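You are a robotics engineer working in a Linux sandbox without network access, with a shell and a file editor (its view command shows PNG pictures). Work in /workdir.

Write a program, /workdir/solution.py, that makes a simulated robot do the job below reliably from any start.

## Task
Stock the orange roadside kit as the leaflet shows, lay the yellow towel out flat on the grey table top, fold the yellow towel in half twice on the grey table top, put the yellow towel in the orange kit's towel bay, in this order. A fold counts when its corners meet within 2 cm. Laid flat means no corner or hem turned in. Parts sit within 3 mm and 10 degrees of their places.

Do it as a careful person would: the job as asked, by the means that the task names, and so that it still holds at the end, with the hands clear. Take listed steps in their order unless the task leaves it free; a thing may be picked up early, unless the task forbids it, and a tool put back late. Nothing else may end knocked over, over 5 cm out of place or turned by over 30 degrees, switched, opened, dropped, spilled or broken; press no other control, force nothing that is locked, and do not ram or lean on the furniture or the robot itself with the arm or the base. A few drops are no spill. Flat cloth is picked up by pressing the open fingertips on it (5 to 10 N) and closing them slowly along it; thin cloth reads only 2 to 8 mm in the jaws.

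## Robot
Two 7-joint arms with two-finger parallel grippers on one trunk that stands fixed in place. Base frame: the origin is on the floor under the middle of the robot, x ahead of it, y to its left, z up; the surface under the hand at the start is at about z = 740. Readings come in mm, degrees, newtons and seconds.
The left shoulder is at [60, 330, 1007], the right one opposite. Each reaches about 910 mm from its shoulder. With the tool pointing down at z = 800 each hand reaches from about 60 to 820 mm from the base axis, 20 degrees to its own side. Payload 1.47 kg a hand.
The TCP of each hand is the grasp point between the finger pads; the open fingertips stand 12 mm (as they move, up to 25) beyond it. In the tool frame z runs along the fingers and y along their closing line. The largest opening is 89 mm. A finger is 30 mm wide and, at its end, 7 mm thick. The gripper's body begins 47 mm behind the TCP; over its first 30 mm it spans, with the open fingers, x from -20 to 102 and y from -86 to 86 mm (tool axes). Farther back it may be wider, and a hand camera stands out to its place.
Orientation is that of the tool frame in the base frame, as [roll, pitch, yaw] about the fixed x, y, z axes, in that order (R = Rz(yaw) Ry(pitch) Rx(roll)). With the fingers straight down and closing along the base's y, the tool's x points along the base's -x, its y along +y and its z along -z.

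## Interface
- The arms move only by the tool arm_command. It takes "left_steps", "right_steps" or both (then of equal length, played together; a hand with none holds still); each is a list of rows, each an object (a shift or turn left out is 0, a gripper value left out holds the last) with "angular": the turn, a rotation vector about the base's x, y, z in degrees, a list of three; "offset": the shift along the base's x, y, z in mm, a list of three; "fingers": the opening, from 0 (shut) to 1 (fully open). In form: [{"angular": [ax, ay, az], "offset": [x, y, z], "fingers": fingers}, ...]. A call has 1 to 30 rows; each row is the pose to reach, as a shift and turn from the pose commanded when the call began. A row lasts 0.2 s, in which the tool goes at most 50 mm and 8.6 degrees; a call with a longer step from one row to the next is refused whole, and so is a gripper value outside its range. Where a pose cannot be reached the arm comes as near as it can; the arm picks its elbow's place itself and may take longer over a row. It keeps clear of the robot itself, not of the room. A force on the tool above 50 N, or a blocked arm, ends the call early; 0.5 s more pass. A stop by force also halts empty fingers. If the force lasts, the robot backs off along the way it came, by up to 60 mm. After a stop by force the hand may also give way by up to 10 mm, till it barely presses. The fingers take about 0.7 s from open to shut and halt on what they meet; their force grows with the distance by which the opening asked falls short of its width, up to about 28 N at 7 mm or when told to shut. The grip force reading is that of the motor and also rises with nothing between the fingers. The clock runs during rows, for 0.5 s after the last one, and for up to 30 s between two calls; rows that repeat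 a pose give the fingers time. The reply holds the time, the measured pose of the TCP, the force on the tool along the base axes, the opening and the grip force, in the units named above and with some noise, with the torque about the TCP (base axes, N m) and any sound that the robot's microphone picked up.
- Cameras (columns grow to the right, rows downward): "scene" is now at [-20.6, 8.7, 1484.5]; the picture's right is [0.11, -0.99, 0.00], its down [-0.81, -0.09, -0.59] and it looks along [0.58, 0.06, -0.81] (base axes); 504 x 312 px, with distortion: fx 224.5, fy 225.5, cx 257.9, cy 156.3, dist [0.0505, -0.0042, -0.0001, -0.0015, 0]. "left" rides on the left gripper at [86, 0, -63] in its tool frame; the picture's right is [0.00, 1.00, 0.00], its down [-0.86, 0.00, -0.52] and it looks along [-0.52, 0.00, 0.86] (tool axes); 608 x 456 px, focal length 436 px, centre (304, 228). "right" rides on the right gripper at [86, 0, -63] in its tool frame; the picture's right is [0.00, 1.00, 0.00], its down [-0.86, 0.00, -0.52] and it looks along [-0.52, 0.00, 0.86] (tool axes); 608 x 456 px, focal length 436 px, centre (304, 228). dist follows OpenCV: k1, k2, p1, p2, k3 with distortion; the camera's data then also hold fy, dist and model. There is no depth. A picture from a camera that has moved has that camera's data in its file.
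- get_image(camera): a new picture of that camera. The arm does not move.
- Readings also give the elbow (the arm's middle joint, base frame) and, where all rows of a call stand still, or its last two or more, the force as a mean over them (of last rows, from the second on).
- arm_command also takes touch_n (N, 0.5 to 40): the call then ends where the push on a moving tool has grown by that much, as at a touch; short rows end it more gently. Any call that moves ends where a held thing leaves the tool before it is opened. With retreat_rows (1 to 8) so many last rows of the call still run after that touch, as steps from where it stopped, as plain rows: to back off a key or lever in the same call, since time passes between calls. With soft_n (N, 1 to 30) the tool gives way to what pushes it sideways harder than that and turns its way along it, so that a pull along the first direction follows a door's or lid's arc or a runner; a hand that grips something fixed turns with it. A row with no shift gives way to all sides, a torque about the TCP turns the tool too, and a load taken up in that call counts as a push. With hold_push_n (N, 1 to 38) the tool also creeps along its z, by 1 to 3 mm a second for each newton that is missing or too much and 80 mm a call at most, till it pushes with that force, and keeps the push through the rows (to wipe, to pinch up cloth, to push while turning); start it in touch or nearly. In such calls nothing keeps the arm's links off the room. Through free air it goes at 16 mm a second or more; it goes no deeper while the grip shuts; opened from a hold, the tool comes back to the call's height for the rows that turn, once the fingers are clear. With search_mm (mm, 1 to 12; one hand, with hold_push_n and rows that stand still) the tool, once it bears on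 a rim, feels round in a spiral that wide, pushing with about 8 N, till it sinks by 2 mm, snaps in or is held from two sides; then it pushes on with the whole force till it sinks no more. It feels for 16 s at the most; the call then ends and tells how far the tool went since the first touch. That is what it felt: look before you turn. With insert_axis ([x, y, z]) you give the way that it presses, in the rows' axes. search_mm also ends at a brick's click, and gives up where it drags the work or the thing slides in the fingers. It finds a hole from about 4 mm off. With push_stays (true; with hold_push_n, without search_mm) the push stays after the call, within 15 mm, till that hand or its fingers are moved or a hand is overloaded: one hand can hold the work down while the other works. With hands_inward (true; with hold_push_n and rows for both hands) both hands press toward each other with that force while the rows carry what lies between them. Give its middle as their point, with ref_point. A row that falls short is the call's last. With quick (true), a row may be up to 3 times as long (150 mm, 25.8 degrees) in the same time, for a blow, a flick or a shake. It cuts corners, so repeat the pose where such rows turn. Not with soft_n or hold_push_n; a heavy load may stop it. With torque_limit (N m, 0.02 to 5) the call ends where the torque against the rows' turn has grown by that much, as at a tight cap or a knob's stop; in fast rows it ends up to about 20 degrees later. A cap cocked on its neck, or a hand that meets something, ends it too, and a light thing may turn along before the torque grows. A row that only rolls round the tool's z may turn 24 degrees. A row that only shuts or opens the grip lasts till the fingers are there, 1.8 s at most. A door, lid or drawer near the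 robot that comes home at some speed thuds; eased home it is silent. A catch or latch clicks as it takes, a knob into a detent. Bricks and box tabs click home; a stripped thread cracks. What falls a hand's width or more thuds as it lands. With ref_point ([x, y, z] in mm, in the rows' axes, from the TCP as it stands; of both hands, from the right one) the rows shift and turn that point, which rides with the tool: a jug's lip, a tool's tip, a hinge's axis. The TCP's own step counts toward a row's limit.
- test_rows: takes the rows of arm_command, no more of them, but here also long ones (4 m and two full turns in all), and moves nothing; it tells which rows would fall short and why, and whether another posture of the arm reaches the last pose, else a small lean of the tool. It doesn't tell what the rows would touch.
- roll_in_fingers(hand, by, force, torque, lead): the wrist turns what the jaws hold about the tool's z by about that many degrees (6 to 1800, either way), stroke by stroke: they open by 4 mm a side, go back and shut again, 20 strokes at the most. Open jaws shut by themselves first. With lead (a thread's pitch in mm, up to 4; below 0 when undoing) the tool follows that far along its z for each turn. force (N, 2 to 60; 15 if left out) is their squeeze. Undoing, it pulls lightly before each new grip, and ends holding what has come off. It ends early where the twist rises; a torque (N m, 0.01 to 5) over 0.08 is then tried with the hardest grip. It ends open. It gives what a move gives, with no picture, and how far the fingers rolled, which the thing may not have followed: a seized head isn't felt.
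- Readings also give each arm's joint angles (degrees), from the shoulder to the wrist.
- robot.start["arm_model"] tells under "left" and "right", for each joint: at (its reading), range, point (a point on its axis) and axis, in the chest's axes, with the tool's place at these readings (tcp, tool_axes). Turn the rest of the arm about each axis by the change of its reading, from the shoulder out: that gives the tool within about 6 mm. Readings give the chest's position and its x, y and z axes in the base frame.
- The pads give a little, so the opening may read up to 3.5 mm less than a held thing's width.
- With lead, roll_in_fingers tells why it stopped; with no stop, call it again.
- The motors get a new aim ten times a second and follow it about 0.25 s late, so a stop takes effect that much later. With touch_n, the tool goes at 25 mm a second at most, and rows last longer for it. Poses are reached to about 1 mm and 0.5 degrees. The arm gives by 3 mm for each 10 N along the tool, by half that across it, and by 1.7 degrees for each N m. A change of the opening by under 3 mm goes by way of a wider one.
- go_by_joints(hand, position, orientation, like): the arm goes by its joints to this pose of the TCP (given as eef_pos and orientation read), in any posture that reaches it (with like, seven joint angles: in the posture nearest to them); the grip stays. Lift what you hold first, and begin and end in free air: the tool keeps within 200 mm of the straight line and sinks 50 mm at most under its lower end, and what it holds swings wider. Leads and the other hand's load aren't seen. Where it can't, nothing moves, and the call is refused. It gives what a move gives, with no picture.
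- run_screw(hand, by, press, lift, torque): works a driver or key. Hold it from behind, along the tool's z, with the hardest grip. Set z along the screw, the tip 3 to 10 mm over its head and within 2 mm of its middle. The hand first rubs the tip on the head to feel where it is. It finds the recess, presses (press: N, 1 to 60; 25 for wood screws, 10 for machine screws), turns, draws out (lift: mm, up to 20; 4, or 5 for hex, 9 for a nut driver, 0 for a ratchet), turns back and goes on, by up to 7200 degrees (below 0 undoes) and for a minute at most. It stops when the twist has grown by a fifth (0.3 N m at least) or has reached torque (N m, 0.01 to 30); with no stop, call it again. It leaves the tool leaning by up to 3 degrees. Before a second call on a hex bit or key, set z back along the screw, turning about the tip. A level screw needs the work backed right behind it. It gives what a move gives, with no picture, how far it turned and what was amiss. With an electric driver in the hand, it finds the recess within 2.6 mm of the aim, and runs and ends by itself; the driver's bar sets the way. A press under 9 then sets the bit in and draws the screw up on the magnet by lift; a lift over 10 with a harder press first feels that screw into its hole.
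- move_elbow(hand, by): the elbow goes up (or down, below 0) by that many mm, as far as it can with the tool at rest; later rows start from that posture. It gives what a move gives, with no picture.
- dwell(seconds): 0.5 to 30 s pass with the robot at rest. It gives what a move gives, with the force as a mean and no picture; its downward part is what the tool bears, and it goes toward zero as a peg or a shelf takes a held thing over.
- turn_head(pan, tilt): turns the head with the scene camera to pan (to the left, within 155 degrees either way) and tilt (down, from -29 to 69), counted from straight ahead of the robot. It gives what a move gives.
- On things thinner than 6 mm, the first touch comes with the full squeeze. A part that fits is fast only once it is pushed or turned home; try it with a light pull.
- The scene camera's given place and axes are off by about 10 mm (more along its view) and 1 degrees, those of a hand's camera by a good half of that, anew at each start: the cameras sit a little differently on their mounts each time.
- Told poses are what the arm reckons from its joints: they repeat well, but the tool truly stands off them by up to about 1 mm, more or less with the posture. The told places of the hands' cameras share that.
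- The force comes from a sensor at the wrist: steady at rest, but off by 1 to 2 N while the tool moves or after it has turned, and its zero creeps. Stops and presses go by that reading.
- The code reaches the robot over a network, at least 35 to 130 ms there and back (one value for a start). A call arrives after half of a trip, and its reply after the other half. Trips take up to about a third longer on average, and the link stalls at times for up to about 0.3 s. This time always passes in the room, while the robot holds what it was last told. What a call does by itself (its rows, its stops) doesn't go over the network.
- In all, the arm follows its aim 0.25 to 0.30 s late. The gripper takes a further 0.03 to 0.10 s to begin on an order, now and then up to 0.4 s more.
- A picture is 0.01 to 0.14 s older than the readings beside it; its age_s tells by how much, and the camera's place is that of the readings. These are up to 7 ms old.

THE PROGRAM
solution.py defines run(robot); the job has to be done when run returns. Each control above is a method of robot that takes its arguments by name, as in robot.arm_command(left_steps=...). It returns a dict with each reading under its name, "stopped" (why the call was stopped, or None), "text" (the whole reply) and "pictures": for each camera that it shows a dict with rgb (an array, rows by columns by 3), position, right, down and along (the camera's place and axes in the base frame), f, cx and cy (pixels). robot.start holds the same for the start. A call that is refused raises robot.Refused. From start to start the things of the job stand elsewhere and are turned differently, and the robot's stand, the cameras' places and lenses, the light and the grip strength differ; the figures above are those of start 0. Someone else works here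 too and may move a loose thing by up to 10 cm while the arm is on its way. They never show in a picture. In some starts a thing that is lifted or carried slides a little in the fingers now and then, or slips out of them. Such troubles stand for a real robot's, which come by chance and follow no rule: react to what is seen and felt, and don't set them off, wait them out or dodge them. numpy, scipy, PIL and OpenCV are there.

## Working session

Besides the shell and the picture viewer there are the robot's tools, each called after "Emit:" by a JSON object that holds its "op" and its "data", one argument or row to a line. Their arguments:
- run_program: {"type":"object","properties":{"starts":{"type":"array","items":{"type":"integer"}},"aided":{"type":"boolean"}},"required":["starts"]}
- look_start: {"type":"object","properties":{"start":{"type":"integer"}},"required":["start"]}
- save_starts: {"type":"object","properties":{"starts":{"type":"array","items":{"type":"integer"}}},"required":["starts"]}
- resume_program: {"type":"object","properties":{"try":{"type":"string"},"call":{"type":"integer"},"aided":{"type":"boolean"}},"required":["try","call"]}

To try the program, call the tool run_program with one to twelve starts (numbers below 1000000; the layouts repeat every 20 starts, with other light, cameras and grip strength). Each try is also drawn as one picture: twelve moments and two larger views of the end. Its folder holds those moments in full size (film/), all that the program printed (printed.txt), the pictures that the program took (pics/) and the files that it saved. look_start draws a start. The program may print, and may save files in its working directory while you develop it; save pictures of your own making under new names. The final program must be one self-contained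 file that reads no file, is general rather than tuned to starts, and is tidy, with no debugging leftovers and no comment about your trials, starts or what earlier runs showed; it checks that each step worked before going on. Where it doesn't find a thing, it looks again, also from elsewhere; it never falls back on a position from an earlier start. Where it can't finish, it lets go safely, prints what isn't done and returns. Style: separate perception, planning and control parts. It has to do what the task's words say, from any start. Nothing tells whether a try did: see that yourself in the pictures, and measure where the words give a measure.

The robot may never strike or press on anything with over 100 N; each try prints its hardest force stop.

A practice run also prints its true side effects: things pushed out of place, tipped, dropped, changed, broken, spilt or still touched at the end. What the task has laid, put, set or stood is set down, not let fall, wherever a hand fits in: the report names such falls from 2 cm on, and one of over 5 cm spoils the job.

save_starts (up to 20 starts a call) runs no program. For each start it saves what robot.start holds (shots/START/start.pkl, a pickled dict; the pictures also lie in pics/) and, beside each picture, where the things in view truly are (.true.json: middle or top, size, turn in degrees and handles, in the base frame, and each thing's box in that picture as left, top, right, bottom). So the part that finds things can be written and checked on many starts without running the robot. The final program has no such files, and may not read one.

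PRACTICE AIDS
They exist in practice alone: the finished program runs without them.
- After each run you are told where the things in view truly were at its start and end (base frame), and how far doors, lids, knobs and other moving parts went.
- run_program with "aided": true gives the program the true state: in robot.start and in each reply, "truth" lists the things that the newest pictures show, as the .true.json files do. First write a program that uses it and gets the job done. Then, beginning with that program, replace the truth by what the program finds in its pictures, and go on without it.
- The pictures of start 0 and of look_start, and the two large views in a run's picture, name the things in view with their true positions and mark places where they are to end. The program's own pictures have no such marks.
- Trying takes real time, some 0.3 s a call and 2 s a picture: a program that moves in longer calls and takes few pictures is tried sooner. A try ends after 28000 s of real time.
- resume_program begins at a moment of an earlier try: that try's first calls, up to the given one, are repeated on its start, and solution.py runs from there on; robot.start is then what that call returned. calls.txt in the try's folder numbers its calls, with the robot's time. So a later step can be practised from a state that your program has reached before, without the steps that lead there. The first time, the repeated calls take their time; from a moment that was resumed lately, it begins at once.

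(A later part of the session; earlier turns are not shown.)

View /tmp/m.png

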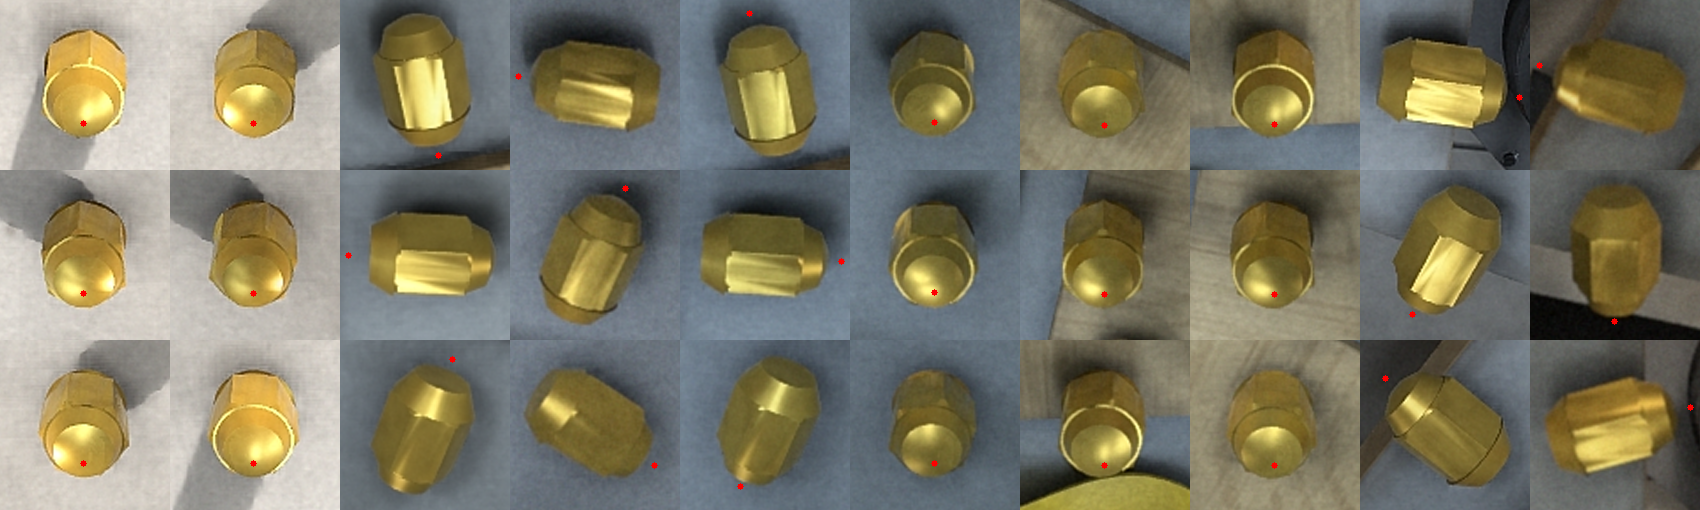

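```bash
cd /workdir && wc -l src/* dev/* && cat src/a_head.py src/b_camera.py
```

```text
   133 src/a_head.py
   218 src/b_camera.py
   117 src/c1_scene.py
   232 src/c2_parts.py
   206 src/d_towelsee.py
    92 src/e_reach.py
   118 src/f0_bench.py
   154 src/f1_partplan.py
   176 src/f2_towelplan.py
   201 src/g_rig.py
   214 src/h_stock.py
   208 src/i_towel.py
     8 dev/av.py
    59 dev/base0.py
    23 dev/c1.py
    28 dev/cal004.pkl
    25 dev/cl.py
    10 dev/ct.py
    22 dev/e1.py
    21 dev/e2.py
    31 dev/e3.py
    36 dev/e4.py
    26 dev/e5.py
    26 dev/e6.py
    19 dev/e7.py
    24 dev/e8.py
    36 dev/e9.py
     4 dev/ed.py
   131 dev/exp.py
    19 dev/ga.py
    18 dev/gv.py
     1 dev/lg.sh
    51 dev/lib.py
     1 dev/mk.sh
     1 dev/mkexp.sh
    14 dev/mont.py
     9 dev/pl.py
    20 dev/pt.py
    22 dev/pv.py
     7 dev/r10.py
    13 dev/rs.py
    59 dev/spy.py
    23 dev/st.py
     7 dev/tmpconst.py
    18 dev/tp.py
    26 dev/tpl.py
     7 dev/truth.py
     7 dev/tv.py
  2921 total
"""Stock the roadside kit, then spread, fold and stow the towel.

The file has four parts: geometry, perception (pictures to poses), planning
(poses to hand poses, no robot calls) and control (robot calls and the job).
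Lengths are in mm, angles in degrees, forces in N, all in the base frame.
"""
import functools
import itertools
import math
from dataclasses import dataclass, field, replace

import cv2
import numpy as np
from scipy import ndimage, optimize
from scipy.spatial.transform import Rotation

TABLE_Z = 740.0
HANDS = ("left", "right")
UP = np.array([0.0, 0.0, 1.0])


# =============================================================================
# Geometry
# =============================================================================

def norm(v):
    return float(np.linalg.norm(v))


def unit(v):
    v = np.asarray(v, float)
    return v / max(norm(v), 1e-9)


def wrap(angle, period=360.0):
    return (angle + period / 2) % period - period / 2


def heading(v):
    return math.degrees(math.atan2(v[1], v[0]))


def along(angle):
    return np.array([math.cos(math.radians(angle)), math.sin(math.radians(angle))])


def across(v):
    return np.array([-v[1], v[0]])


def at_height(xy, z):
    return np.array([xy[0], xy[1], z], float)


def angle_between(a, b):
    return math.degrees(math.acos(np.clip(unit(a) @ unit(b), -1, 1)))


def turn(rotvec):
    return Rotation.from_rotvec(np.array(rotvec, float), degrees=True).as_matrix()


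def rotvec_of(matrix):
    return Rotation.from_matrix(matrix).as_rotvec(degrees=True)


def turn_onto(a, b):
    """The shortest rotation that takes direction a to direction b."""
    axis = np.cross(a, b)
    if norm(axis) < 1e-9:
        axis = np.cross(a, [1.0, 0.3, 0.1])
    return turn(unit(axis) * angle_between(a, b))


@dataclass(frozen=True)
class Box:
    """A level rectangle, and the frame that it spans."""
    centre: np.ndarray
    yaw: float
    size: np.ndarray = (0.0, 0.0)

    @property
    def axes(self):
        return np.array([along(self.yaw), along(self.yaw + 90)])

    @property
    def corners(self):
        return self.apply(np.array([(-1, -1), (1, -1), (1, 1), (-1, 1)]) * self.size / 2)

    def apply(self, points):
        return np.asarray(points, float) @ self.axes + self.centre

    def local(self, points):
        return (np.asarray(points, float)[..., :2] - self.centre) @ self.axes.T


def grid_over(box, step):
    ticks = [np.linspace(-side / 2, side / 2, 2 * round(side / step / 2) + 1) for side in box.size]
    return box.apply(list(itertools.product(*ticks)))


def outside_by(polygon, xy):
    """Distance from a polygon's outline, negative inside."""
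    return -cv2.pointPolygonTest(np.float32(polygon), (float(xy[0]), float(xy[1])), True)


@dataclass(frozen=True)
class Pose:
    p: np.ndarray
    R: np.ndarray

    def shifted(self, offset):
        return Pose(self.p + offset, self.R)

    def raised(self, z):
        return Pose(at_height(self.p, z), self.R)

    def apply(self, points):
        return np.asarray(points, float) @ self.R.T + self.p

    def local(self, points):
        return (np.asarray(points, float) - self.p) @ self.R


def tool_axes(yaw, tilt=0.0):
    """Fingers down with the camera on the side `yaw`; `tilt` swings the fingers to that side."""
    return turn([0, 0, yaw]) @ turn([0, -tilt, 0]) @ np.diag([1.0, -1.0, -1.0])


def tool_yaw(R):
    return math.degrees(math.atan2(R[0, 1], -R[1, 1]))


# =============================================================================
# Perception: cameras
# =============================================================================

def ramp(values, low, high):
    return np.clip((values - low) / (high - low), 0, 1)


SHADES = {
    "gold": lambda v: ramp(v.yellow - v.red, 0.14, 0.4) * ramp(v.red, -0.05, 0.08),
    "red": lambda v: ramp(v.red - v.yellow, 0.22, 0.6),
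    "green": lambda v: ramp(0.6 * v.yellow - v.red, 0.06, 0.26) * ramp(v.red, 0.14, 0.07) * ramp(v.yellow, -0.1, 0.0),
    "blue": lambda v: ramp(-v.yellow, 0.1, 0.3),
    "cool": lambda v: 2 * ramp(-v.yellow, -0.3, 0.3),
    "orange": lambda v: ramp(v.red, 0.2, 0.5) * ramp(v.yellow, 0.0, 0.25),
    "warm": lambda v: ramp((v.rgb[..., 0] * np.exp(-v.grey[0]) - v.rgb[..., 1]) * ramp(v.yellow - v.red, 0.4, 0.2), 0, 60),
    "wood": lambda v: ramp(v.red + v.yellow, 0.1, 0.32) * ramp(v.red + v.yellow, 0.9, 0.65),
    "light": lambda v: 4 * v.light,
    "busy": lambda v: (ramp(ndimage.gaussian_gradient_magnitude(v.light, 1.0), 0.015, 0.04)
                       * ramp(np.hypot(v.red, v.yellow), 0.5, 0.3)),
}


def log_colours(rgb):
    """Log brightness, and the tint as log(R/G) and log(G/B)."""
    logs = np.log(cv2.GaussianBlur(np.float32(rgb), (0, 0), 0.7) + 8)
    return logs.mean(axis=2), logs[..., :2] - logs[..., 1:]


def prevailing_grey(light, tint, guess, tolerance):
    grey = (light > 4) & (np.abs(tint - guess) < tolerance).all(axis=2)
    return np.median(tint[grey], axis=0) if grey.mean() > 0.1 else np.float32(guess)


class Lens:
    """A camera's colour cast, and the error of its mount: a shift and a turn in its own axes."""

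    def __init__(self, picture):
        self.grey = prevailing_grey(*log_colours(picture["rgb"]), (-0.05, -0.08), (0.35, 0.22))
        self.error = np.zeros(6)


class View:
    """A picture with the corrected pose of its camera."""

    def __init__(self, picture, lens, on_hand=True):
        self.rgb = np.ascontiguousarray(picture["rgb"], np.uint8)
        self.told = Pose(np.array(picture["position"], float), Rotation.from_matrix(
            np.column_stack([picture[k] for k in ("right", "down", "along")])).as_matrix())
        self.focal = np.array([picture["f"], picture.get("fy", picture["f"])], float)
        self.centre = np.array([picture["cx"], picture["cy"]], float)
        self.radial = np.array(picture.get("dist", (0.0, 0.0)), float)[:2]
        self.clear = self._not_fingers() if on_hand else np.ones(self.rgb.shape[:2], bool)
        self.correct(lens.error)
        self.light, tint = log_colours(self.rgb)
        self.grey = prevailing_grey(self.light, tint, lens.grey, 0.11)
        self.red, self.yellow = cv2.split(tint - self.grey)
        self._shades = {}

    def correct(self, error):
        self.pose = Pose(self.told.apply(error[:3]), self.told.R @ turn(error[3:]))

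    def _not_fingers(self):
        """Everything but the dark open fingers in the picture's lower corners."""
        rows, cols = self.rgb.shape[:2]
        dark = cv2.GaussianBlur(self.rgb, (0, 0), 1.5).max(axis=2) < 75
        dark[:int(0.62 * rows)] = False
        dark[:, int(0.3 * cols):int(0.7 * cols)] = False
        labels, _ = ndimage.label(dark)
        fingers = np.isin(labels, np.setdiff1d(labels[-1], 0))
        return cv2.dilate(np.uint8(fingers), np.ones((11, 11), np.uint8)) == 0

    def hide(self, points):
        """Treat what a body covers in the picture as unseen."""
        hull = cv2.convexHull(np.int32(self.project(points).clip(-9999, 9999)))
        self.clear = cv2.fillConvexPoly(np.uint8(self.clear), hull, 0) > 0
        self._shades = {}

    def shade(self, name, pixels, blur=1.0):
        """How much of a named shade the pixels have; NaN where the picture does not show the room."""
        if (name, blur) not in self._shades:
            image = cv2.GaussianBlur(np.float32(SHADES[name](self)), (0, 0), blur)
            self._shades[name, blur] = np.where(self.clear, image, np.nan)
        return cv2.remap(self._shades[name, blur], np.array(pixels, np.float32, ndmin=3), None, cv2.INTER_LINEAR,
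                         borderValue=math.nan).reshape(np.shape(pixels)[:-1])

    def _bulge(self, xy):
        r2 = np.minimum((xy ** 2).sum(axis=-1, keepdims=True), 4.0)
        return 1 + self.radial[0] * r2 + self.radial[1] * r2 ** 2

    def project(self, points):
        local = self.pose.local(points)
        xy = local[..., :2] / np.maximum(local[..., 2:], 1.0)
        return xy * self._bulge(xy) * self.focal + self.centre

    def rays(self, pixels):
        bent = (np.asarray(pixels, float) - self.centre) / self.focal
        xy = bent
        for _ in range(5 if self.radial.any() else 0):
            xy = bent / self._bulge(xy)
        rays = np.concatenate([xy, np.ones_like(xy[..., :1])], axis=-1) @ self.pose.R.T
        return rays / np.linalg.norm(rays, axis=-1, keepdims=True)

    def on_plane(self, pixels, z):
        rays = self.rays(pixels)
        return self.pose.p + rays * (z - self.pose.p[2]) / np.minimum(rays[..., 2:], -0.02)

    def shows(self, points, margin=4):
        u, v = np.rint(np.moveaxis(self.project(points), -1, 0)).astype(int)
        rows, cols = self.clear.shape
        inside = (u >= margin) & (u < cols - margin) & (v >= margin) & (v < rows - margin)
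        return inside & self.clear[np.clip(v, 0, rows - 1), np.clip(u, 0, cols - 1)]

    def mm_per_pixel(self, point):
        return float(self.pose.local(point)[2] / self.focal[0])


class Plan:
    """A level grid onto which pictures are resampled; columns run along x, rows along y."""

    def __init__(self, centre, half, z, step=1.0):
        self.origin = np.array(centre[:2], float) - half
        self.step, self.z = step, z
        ticks = np.arange(0, 2 * half, step)
        x, y = np.meshgrid(ticks + self.origin[0], ticks + self.origin[1])
        self.points = np.dstack([x, y, np.full_like(x, z)])

    def sample(self, view, image):
        return cv2.remap(image, np.float32(view.project(self.points)), None, cv2.INTER_LINEAR)

    def seen(self, view):
        return view.shows(self.points, 2)

    def to_world(self, cells):
        return np.asarray(cells, float) * self.step + self.origin

    def to_cells(self, xy):
        return (np.asarray(xy, float)[..., :2] - self.origin) / self.step

    def polygon(self, outline):
        mask = np.zeros(self.points.shape[:2], np.uint8)
        return cv2.fillPoly(mask, [np.int32(np.rint(self.to_cells(outline)))], 1) > 0


def peak_offset(before, peak, after):
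    """Where a parabola through three samples has its top, from the middle one."""
    return 0.5 * (before - after) / np.minimum(before - 2 * peak + after, -1e-9)


def track_marks(views, centre, z, reach):
    """Pixels of marks on a level surface in each view: marks x views x 2, NaN where unseen."""
    plan, half = Plan(centre, 300, z, 0.8), 12
    images, usable = [], []
    for view in views:
        image = np.log(plan.sample(view, np.float32(view.rgb)) + 20)
        images.append(cv2.GaussianBlur(image, (0, 0), 1.3) - cv2.GaussianBlur(image, (0, 0), 7))
        usable.append(cv2.erode(np.uint8(plan.seen(view)), np.ones((41, 41), np.uint8)))
    span = half + int(reach / plan.step)
    shared = np.zeros_like(usable[0])
    shared[span:-span, span:-span] = (sum(usable) >= 3)[span:-span, span:-span]
    tracks = []
    for source, source_usable in zip(images, usable):
        marks = cv2.goodFeaturesToTrack(source[..., 0].copy(), 60, 0.002, 14, mask=shared & source_usable, blockSize=9)
        for u, v in ([] if marks is None else np.int32(marks[:, 0]).tolist()):
            patch = source[v - half:v + half + 1, u - half:u + half + 1]
            track = np.full((len(views), 2), np.nan)
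            for k, view in enumerate(views):
                score = cv2.matchTemplate(images[k][v - span:v + span + 1, u - span:u + span + 1], patch,
                                          cv2.TM_CCOEFF_NORMED)
                j, i = np.unravel_index(score.argmax(), score.shape)
                if usable[k][v, u] and score[j, i] > 0.8 and 0 < min(i, j) and max(i, j) < len(score) - 1:
                    cell = (u + i + half - span + peak_offset(*score[j, i - 1:i + 2]),
                            v + j + half - span + peak_offset(*score[j - 1:j + 2, i]))
                    track[k] = view.project(at_height(plan.to_world(cell), z))
            if np.isfinite(track[:, 0]).sum() >= 3:
                tracks.append(track)
                cv2.circle(shared, (u, v), 10, 0, -1)
    return np.array(tracks).reshape(-1, len(views), 2)


def triangulate(views, tracks):
    """The points that the tracks show, and their pixel errors in each view."""
    seen = np.isfinite(tracks[..., 0])
    pixels = np.nan_to_num(tracks)
    normal, right_side = 0.0, 0.0
    for k, view in enumerate(views):
        rays = view.rays(pixels[:, k])
        off_ray = (np.eye(3) - rays[:, :, None] * rays[:, None, :]) * seen[:, k, None, None]
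        normal, right_side = normal + off_ray, right_side + off_ray @ view.pose.p
    points = np.linalg.solve(normal + 1e-9 * np.eye(3), right_side[..., None])[..., 0]
    errors = np.stack([view.project(points) for view in views], axis=1) - pixels
    return points, errors * seen[..., None]


def calibrate(lens, views, centre, z):
    """Fit the mount error so that the views agree on a textured surface at height z."""
    def misfit(error):
        for view in views:
            view.correct(error)
        points, errors = triangulate(views, tracks)
        return np.r_[errors.ravel(), 0.4 * (points[:, 2] - z), error[:3] / 20, error[3:] / 2]

    error = lens.error
    for reach, scales in ((28, (3.0, 1.0)), (8, (1.0, 0.5))):
        tracks = track_marks(views, centre, z, reach)
        if len(tracks) < 12:
            return False
        for scale in scales:
            error = optimize.least_squares(misfit, error, loss="cauchy", f_scale=scale).x
        misfit(error)
    points, errors = triangulate(views, tracks)
    agreeing = (np.abs(errors).max(axis=(1, 2)) < 1.5) & (np.abs(points[:, 2] - z) < 5)
    if agreeing.sum() < 12:
        return False
    lens.error = error
    return True
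```

```bash
cd /workdir && cat src/c1_scene.py
```

```text
# =============================================================================
# Perception: the tray, the board and the leaflet
# =============================================================================

BAY_Z, BOARD_Z, FOAM_Z, RIM_Z = TABLE_Z + np.array([4.0, 9.0, 15.0, 20.0])
HOLE_DEPTH = FOAM_Z - BAY_Z
TRAY_SIZE, BAY_SIZE, BOARD_SIZE = np.array([(336.0, 216.0), (196.0, 204.0), (300.0, 170.0)])
BAY_MIDDLE, FOAM_MIDDLE = np.array([(-65.0, 0.0), (100.0, 0.0)])
LEAFLET_SIZE, LEAFLET_SLOPE = np.array([305.0, 420.0]), 60.0
LEAFLET_PICTURES = (((194, 174), (159, 189), (146, 116), (182, 101)), ((88, 141), (33, 167), (15, 80), (70, 54)),
                    ((77, -69), (16, -69), (16, -135), (77, -135)))


@dataclass(frozen=True)
class Hole:
    """A pocket in the tray's foam: its step in the leaflet, its part, and its place in the tray's frame."""
    step: int
    name: str
    place: tuple
    radius: float


HOLES = (Hole(2, "bearing", (128, -66), 20.5), Hole(2, "tape roll", (128, 0), 24), Hole(2, "grease pot", (128, 66), 22),
         Hole(3, "wheel nut", (66, 40), 12), Hole(3, "wheel nut", (66, -1), 12), Hole(3, "wheel nut", (66, -42), 12),
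         Hole(3, "paste bottle", (66, 82), 13), Hole(3, "penlight", (66, -83), 11))


@dataclass(frozen=True)
class Pattern:
    """Points on the borders of a thing's patches of one colour, each with a neighbour just inside the patch."""
    shade: str
    pairs: np.ndarray
    depth: float = 0.0


def resample(outline, step=2.0, count=None):
    closed = np.vstack([outline, outline[:1]])
    run = np.r_[0, np.cumsum(np.linalg.norm(np.diff(closed, axis=0), axis=1))]
    ticks = np.linspace(0, run[-1], count or max(int(run[-1] / step), 4), endpoint=False)
    return np.column_stack([np.interp(ticks, run, closed[:, k]) for k in (0, 1)])


def inward_normals(outline):
    """For an outline that runs counterclockwise."""
    normals = across((np.roll(outline, -1, axis=0) - np.roll(outline, 1, axis=0)).T).T
    return normals / (np.linalg.norm(normals, axis=1, keepdims=True) + 1e-9)


def circle(radius, count=32):
    angles = np.linspace(0, 2 * math.pi, count, endpoint=False)
    return radius * np.column_stack([np.cos(angles), np.sin(angles)])


def border(polygon, step, z, slope=0.0):
    points = resample(np.array(polygon, float), step)
    x, y = np.array([points, points + inward_normals(points)]).T
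    return np.array([x * along(slope)[0], y, z + x * along(slope)[1]]).T


TRAY_RIM = Pattern("orange", np.hstack([border(Box(np.zeros(2), 0, TRAY_SIZE).corners, 14, RIM_Z),
                                        border(Box(FOAM_MIDDLE, 0, np.array([128.0, 206.0])).corners[::-1], 14, FOAM_Z)]))
BOARD = Pattern("wood", border(Box(np.zeros(2), 0, BOARD_SIZE).corners, 10, BOARD_Z))
LEAFLET = Pattern("orange", np.hstack([border(picture, 8, TABLE_Z + 2, LEAFLET_SLOPE) for picture in LEAFLET_PICTURES]))


def pattern_of(holes):
    return Pattern("warm", np.hstack([border(circle(hole.radius) + hole.place, 3, FOAM_Z) for hole in holes]), HOLE_DEPTH)


def contrast(view, shade, pixels, inward, blur):
    """How much more of a shade lies just inside border pixels than just outside; NaN where that is unseen."""
    step = 1.5 * blur * inward
    return view.shade(shade, pixels + step, blur) - view.shade(shade, pixels - step, blur)


def support(contrasts):
    """The mean contrast along borders, of which the unseen stretches count a little against it."""
    seen = np.isfinite(contrasts).mean(axis=-1)
    return np.nan_to_num(contrasts).mean(axis=-1) / (0.8 * seen + 0.2)


def climb(score, start, steps):
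    """The local top of a score, and its height."""
    simplex = np.vstack([np.zeros(len(steps)), np.eye(len(steps))])
    top = optimize.minimize(lambda x: -score(start + x * steps), simplex[0], method="Nelder-Mead",
                            options={"initial_simplex": simplex, "xatol": 0.05, "fatol": 1e-3, "maxfev": 250})
    return start + top.x * steps, -top.fun


def pattern_support(pattern, views, centres, yaw, blur):
    """How well the views show a pattern at one or many centres."""
    shifts = np.insert(np.asarray(centres, float), 2, 0.0, axis=-1)[..., None, :]
    contrasts = []
    for view in views:
        pixels, inside = (view.project(points @ turn(UP * yaw).T + shifts) for points in pattern.pairs)
        inward = (inside - pixels) / (np.linalg.norm(inside - pixels, axis=-1, keepdims=True) + 1e-9)
        if pattern.depth:
            sunk = view.project(pattern.pairs[0] @ turn(UP * yaw).T + shifts - UP * pattern.depth)
            pixels = np.where(((sunk - pixels) * inward).sum(axis=-1, keepdims=True) > 0, sunk, pixels)
        contrasts.append(contrast(view, pattern.shade, pixels, inward, blur))
    return support(np.concatenate(contrasts, axis=-1))


def find_pattern(pattern, views, guess, reach, swing, least=0.15):
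    """The pattern's box within `reach` mm and `swing` degrees of a guess, or None."""
    step = min(reach / 4, 14.0)
    blur = float(np.clip(round(0.6 * step / max(view.mm_per_pixel(at_height(guess.centre, TABLE_Z)) for view in views)), 2, 8))
    centres = grid_over(Box(guess.centre, 0, np.full(2, 2.0 * reach)), step)
    yaws = guess.yaw + np.linspace(-swing, swing, 2 * math.ceil(swing / 6) + 1)
    scores = np.array([pattern_support(pattern, views, centres, yaw, blur) for yaw in yaws])
    row, column = np.unravel_index(scores.argmax(), scores.shape)
    place = np.r_[centres[column], yaws[row]]
    for blur, steps in ((blur, (step / 2, step / 2, 2.0)), (1.0, (1.0, 1.0, 0.5))):
        place, score = climb(lambda x: pattern_support(pattern, views, x[:2], x[2], blur), place, np.array(steps))
    return Box(place[:2], place[2], guess.size) if score > least else None
```

```bash
cd /workdir && cat src/c2_parts.py
```

```text
# =============================================================================
# Perception: the parts
# =============================================================================

@dataclass(frozen=True)
class Kind:
    """A round part, sought by its `shade` and accepted from a score of `least`.

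    Its convex pieces are each a shade with (height, radius) rings. The fingertips reach down to `grip_height`,
    where it is `width` thick. The ring `mark` runs over a label or over flats, which repeat every `period` degrees.
    """
    shade: str
    least: float
    pieces: tuple
    width: float
    grip_height: float
    mark: tuple = None
    period: float = 360.0

    def rings(self):
        return np.array([ring for _, *rings in self.pieces for ring in rings], float)

    def height(self):
        return self.rings[:, 0].max()

    def radius(self):
        return self.rings[:, 1].max()


KINDS = {
    "paste bottle": Kind("gold", 0.41, (("gold", (0, 11.8), (45.5, 12), (52, 7.3)), ("light", (52.3, 6.8), (68, 6))),
                         width=24, grip_height=26, mark=(30, 12)),
    "penlight": Kind("blue", 0.28, (("cool", (0, 9.5), (52, 9.5)), ("cool", (60, 10.3), (76, 11.7)), ("light", (76, 9.8))),
                     width=23, grip_height=50),
    "grease pot": Kind("green", 0.38, (("green", (0, 21), (28, 21.3), (37, 21.8)),),
                       width=44, grip_height=17, mark=(16, 21)),
    "tape roll": Kind("red", 0.38, (("red", (0, 22.6), (19, 23)), ("light", (0, 12.6)), ("light", (19, 12.6))),
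                      width=46, grip_height=7),
    "wheel nut": Kind("gold", 0.45, (("gold", (0, 7), (6.3, 10.5), (23.8, 9.6), (28, 7.3), (31, 1)),),
                      width=20, grip_height=9, mark=(16, 10.2), period=60),
    "bearing": Kind("busy", 0.33, (("light", (0, 19.5), (20, 16.7)), ("light", (20, 16.7)), ("light", (20, 10)),
                                   ("light", (0, 19.5)), ("light", (0, 10))), width=37, grip_height=6),
}


@dataclass(frozen=True, eq=False)
class Part:
    """A part: its middle, the way from foot to top, its depth in a hole, how well it shows, and where its mark faces."""
    name: str
    centre: np.ndarray
    axis: np.ndarray
    sunk: float = 0.0
    score: float = 0.0
    spin: float = None

    @property
    def kind(self):
        return KINDS[self.name]

    @property
    def tilt(self):
        return angle_between(self.axis, UP)

    def frame(self):
        """Its origin is the middle of the foot, its z the axis, and its y is level."""
        return Pose(self.centre - self.axis * self.kind.height / 2,
                    turn(UP * heading(self.axis)) @ turn([0, self.tilt, 0]))

    def surface(self):
        heights = np.linspace(0, self.kind.height, int(self.kind.height / 8) + 2)
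        return self.frame.apply(ring_points(tuple((height, self.kind.radius) for height in heights), 16))

    def moved(self, start, goal):
        """The part after a hand that holds it has gone from one pose to another."""
        return Part(self.name, goal.apply(start.local(self.centre)), goal.R @ start.R.T @ self.axis)


@functools.cache
def ring_points(rings, count=24):
    return np.vstack([np.insert(circle(radius, count), 2, height, axis=1) for height, radius in rings])


def resting_height(kind, axis):
    """How high a part's middle is over the lowest of its points."""
    heights, radii = kind.rings.T
    return (radii * math.hypot(*axis[:2]) - (heights - kind.height / 2) * axis[2]).max()


def part_support(part, views, blur, shifts=np.zeros(3)):
    """How well the views show a part's outlines, at its place or at many places near it."""
    frame, contrasts = part.frame, []
    for view in views:
        moved = (view.project(part.centre + shifts) - view.project(part.centre))[..., None, :]
        for shade, *rings in part.kind.pieces:
            if len(rings) == 1 and (frame.local(view.pose.p)[2] > rings[0][0]) != (rings[0][0] > 0):
                continue
            points = ring_points(tuple((max(height, part.sunk), radius) for height, radius in rings))
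            hull = cv2.convexHull(np.float32(view.project(frame.apply(points))))[:, 0]
            outline = resample(hull, count=40 if len(rings) > 1 else 24)
            inward = inward_normals(outline)
            values = contrast(view, shade, outline + moved, inward, blur)
            if shade == "light":
                clutter = contrast(view, shade, outline + moved, across(inward.T).T, blur)
                values = np.tanh(np.abs(values)) - np.tanh(np.abs(clutter))
            contrasts.append(values)
    return support(np.concatenate(contrasts, axis=-1))


def refine(part, views, blurs=(2.0, 1.0), tilt=None):
    """The nearby pose that fits the views best, if need be with a given tilt."""
    def varied(x):
        axis = unit(part.frame.R @ [x[3], x[4], 1])
        if tilt is not None:
            axis = at_height(along(heading(axis)) * along(tilt)[1], along(tilt)[0]) + 0.0
        return replace(part, centre=part.centre + x[:3], axis=axis)

    for blur in blurs:
        steps = blur * np.array([0.8, 0.8, 0.8, 0.06, 0.06])
        best, score = climb(lambda x: part_support(varied(x), views, blur) - 2e-4 * x[2] ** 2, 0 * steps, steps)
        part = replace(varied(best), score=float(score))
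    return part


def rough_fits(name, views, places, floor):
    """For each way that a part can rest, its best place among some that lie close together."""
    rests = [(0, 0), (180, 0)] + [(18, way) for way in range(0, 360, 90)] + [(90, way) for way in range(0, 360, 20)]
    for tilt, way in rests:
        axis = turn(UP * way) @ turn([0, tilt, 0]) @ UP
        centres = np.column_stack([places, floor(places) + resting_height(KINDS[name], axis)])
        middle = Part(name, centres.mean(axis=0), axis)
        scores = part_support(middle, views, 2.0, centres - middle.centre)
        yield Part(name, centres[scores.argmax()], axis, score=scores.max())


def plausibility(part):
    return part.score - 0.02 * part.tilt / 90


def likely_places(name, views, places, floor):
    """The places at which the views have the part's colour, or for a grey part sharp shading; the likeliest first."""
    if not len(places):
        return places
    shade, points = KINDS[name].shade, np.column_stack([places, floor(places) + 15])
    values = np.array([view.shade(shade, view.project(points), round(7 * view.focal[0] / (view.pose.p[2] - TABLE_Z)))
                       for view in views])
    witnesses = np.isfinite(values).sum(axis=0)
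    agreed = np.exp(np.nansum(np.log(values + 0.02), axis=0) / np.maximum(witnesses, 1)) * (witnesses > 1)
    return places[np.argsort(-agreed)[:(agreed > 0.17).sum()]]


def fit_part(name, views, near, floor, reach=24.0):
    """The part that the views show with its middle within reach of a place, or None."""
    point = at_height(near, TABLE_Z + 15)
    views = [view for view in views if view.shows([point, point + 30 * UP]).all()
             and angle_between(view.pose.p - point, UP) < 55]
    views = sorted(views, key=lambda view: view.mm_per_pixel(point))[:5]
    if len(views) < 2:
        return None
    places = grid_over(Box(point[:2], 0, np.full(2, 2 * reach)), 3)
    fits = sorted(rough_fits(name, views, places, floor), key=plausibility, reverse=True)
    fits = [refine(part, views) for part in fits[:4] if part.score > max(fits[0].score - 0.08, 0.2)]
    if not fits:
        return None
    part = max(fits, key=plausibility)
    if name == "tape roll" and part.tilt > 90:
        part = replace(part, axis=-part.axis)
    settled = refine(part, views, (1.0,), 90 * round(part.tilt / 90))
    return settled if settled.score > part.score - 0.025 or abs(settled.tilt - part.tilt) < 6 else part


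def seated_part(hole, tray):
    return Part(hole.name, at_height(tray.apply(hole.place), BAY_Z + KINDS[hole.name].height / 2), UP, HOLE_DEPTH)


def is_there(part, views, within=3.0):
    """Whether the views show a part just where it is supposed to be."""
    fit = refine(part, views, tilt=part.tilt)
    return fit.score > 0.7 * part.kind.least and all(
        norm(np.cross(fit.centre - part.centre, unit(part.centre - view.pose.p))) < within for view in views)


def is_filled(hole, tray, views, within=3.0):
    """Whether the views show the hole's part in it, and not the tray's orange floor."""
    floor = np.insert(tray.apply(hole.place + circle(0.6 * hole.radius)), 2, BAY_Z + 4, axis=1)
    bare = np.mean([np.nan_to_num(view.shade("orange", view.project(floor))) for view in views])
    BARE.append(bare)
    return bare < 0.5 and is_there(seated_part(hole, tray), views, within)


BARE = []


def find_spin(part, views):
    """Which way a part's label or one of its flats faces, in its own frame."""
    kind, angles = part.kind, np.arange(0, 360, 3)
    points = part.frame.apply(ring_points((kind.mark,), len(angles)))
    normals = circle(1.0, len(angles)) @ part.frame.R.T[:2]
    offsets = wrap(angles[:, None] - angles)
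    scores = np.zeros(len(angles))
    for view in views:
        if kind.period == 360:
            signs, template = 0.4 - view.shade(kind.shade, view.project(points)), np.abs(offsets) < 61
        else:
            light = view.shade("light", view.project(points))
            signs, template = np.abs(np.roll(light, 2) - np.roll(light, -2)), -np.cos(2 * math.pi * offsets / kind.period)
        facing = normals @ unit(view.pose.p - part.centre)
        scores += template @ (np.nan_to_num(signs) * ramp(facing / max(facing.max(), 0.3), 0.2, 0.7))
    return float(angles[scores.argmax()])


def find_parts(names, views, places, floor):
    """The parts of a list that the views show among many places; each one found is hidden in the views."""
    found = []
    for name in filter(names.count, KINDS):
        untried = places
        for _ in range(14):
            untried = likely_places(name, views, untried, floor)
            if not len(untried) or [part.name for part in found].count(name) == names.count(name):
                break
            fit = fit_part(name, views, untried[0], floor)
            if fit and fit.score > fit.kind.least and np.linalg.norm(places - fit.centre[:2], axis=1).min() < 5:
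                found.append(fit)
                for view in views:
                    view.hide(fit.surface())
            untried = untried[np.linalg.norm(untried - untried[0], axis=1) > 20]
    return found
```

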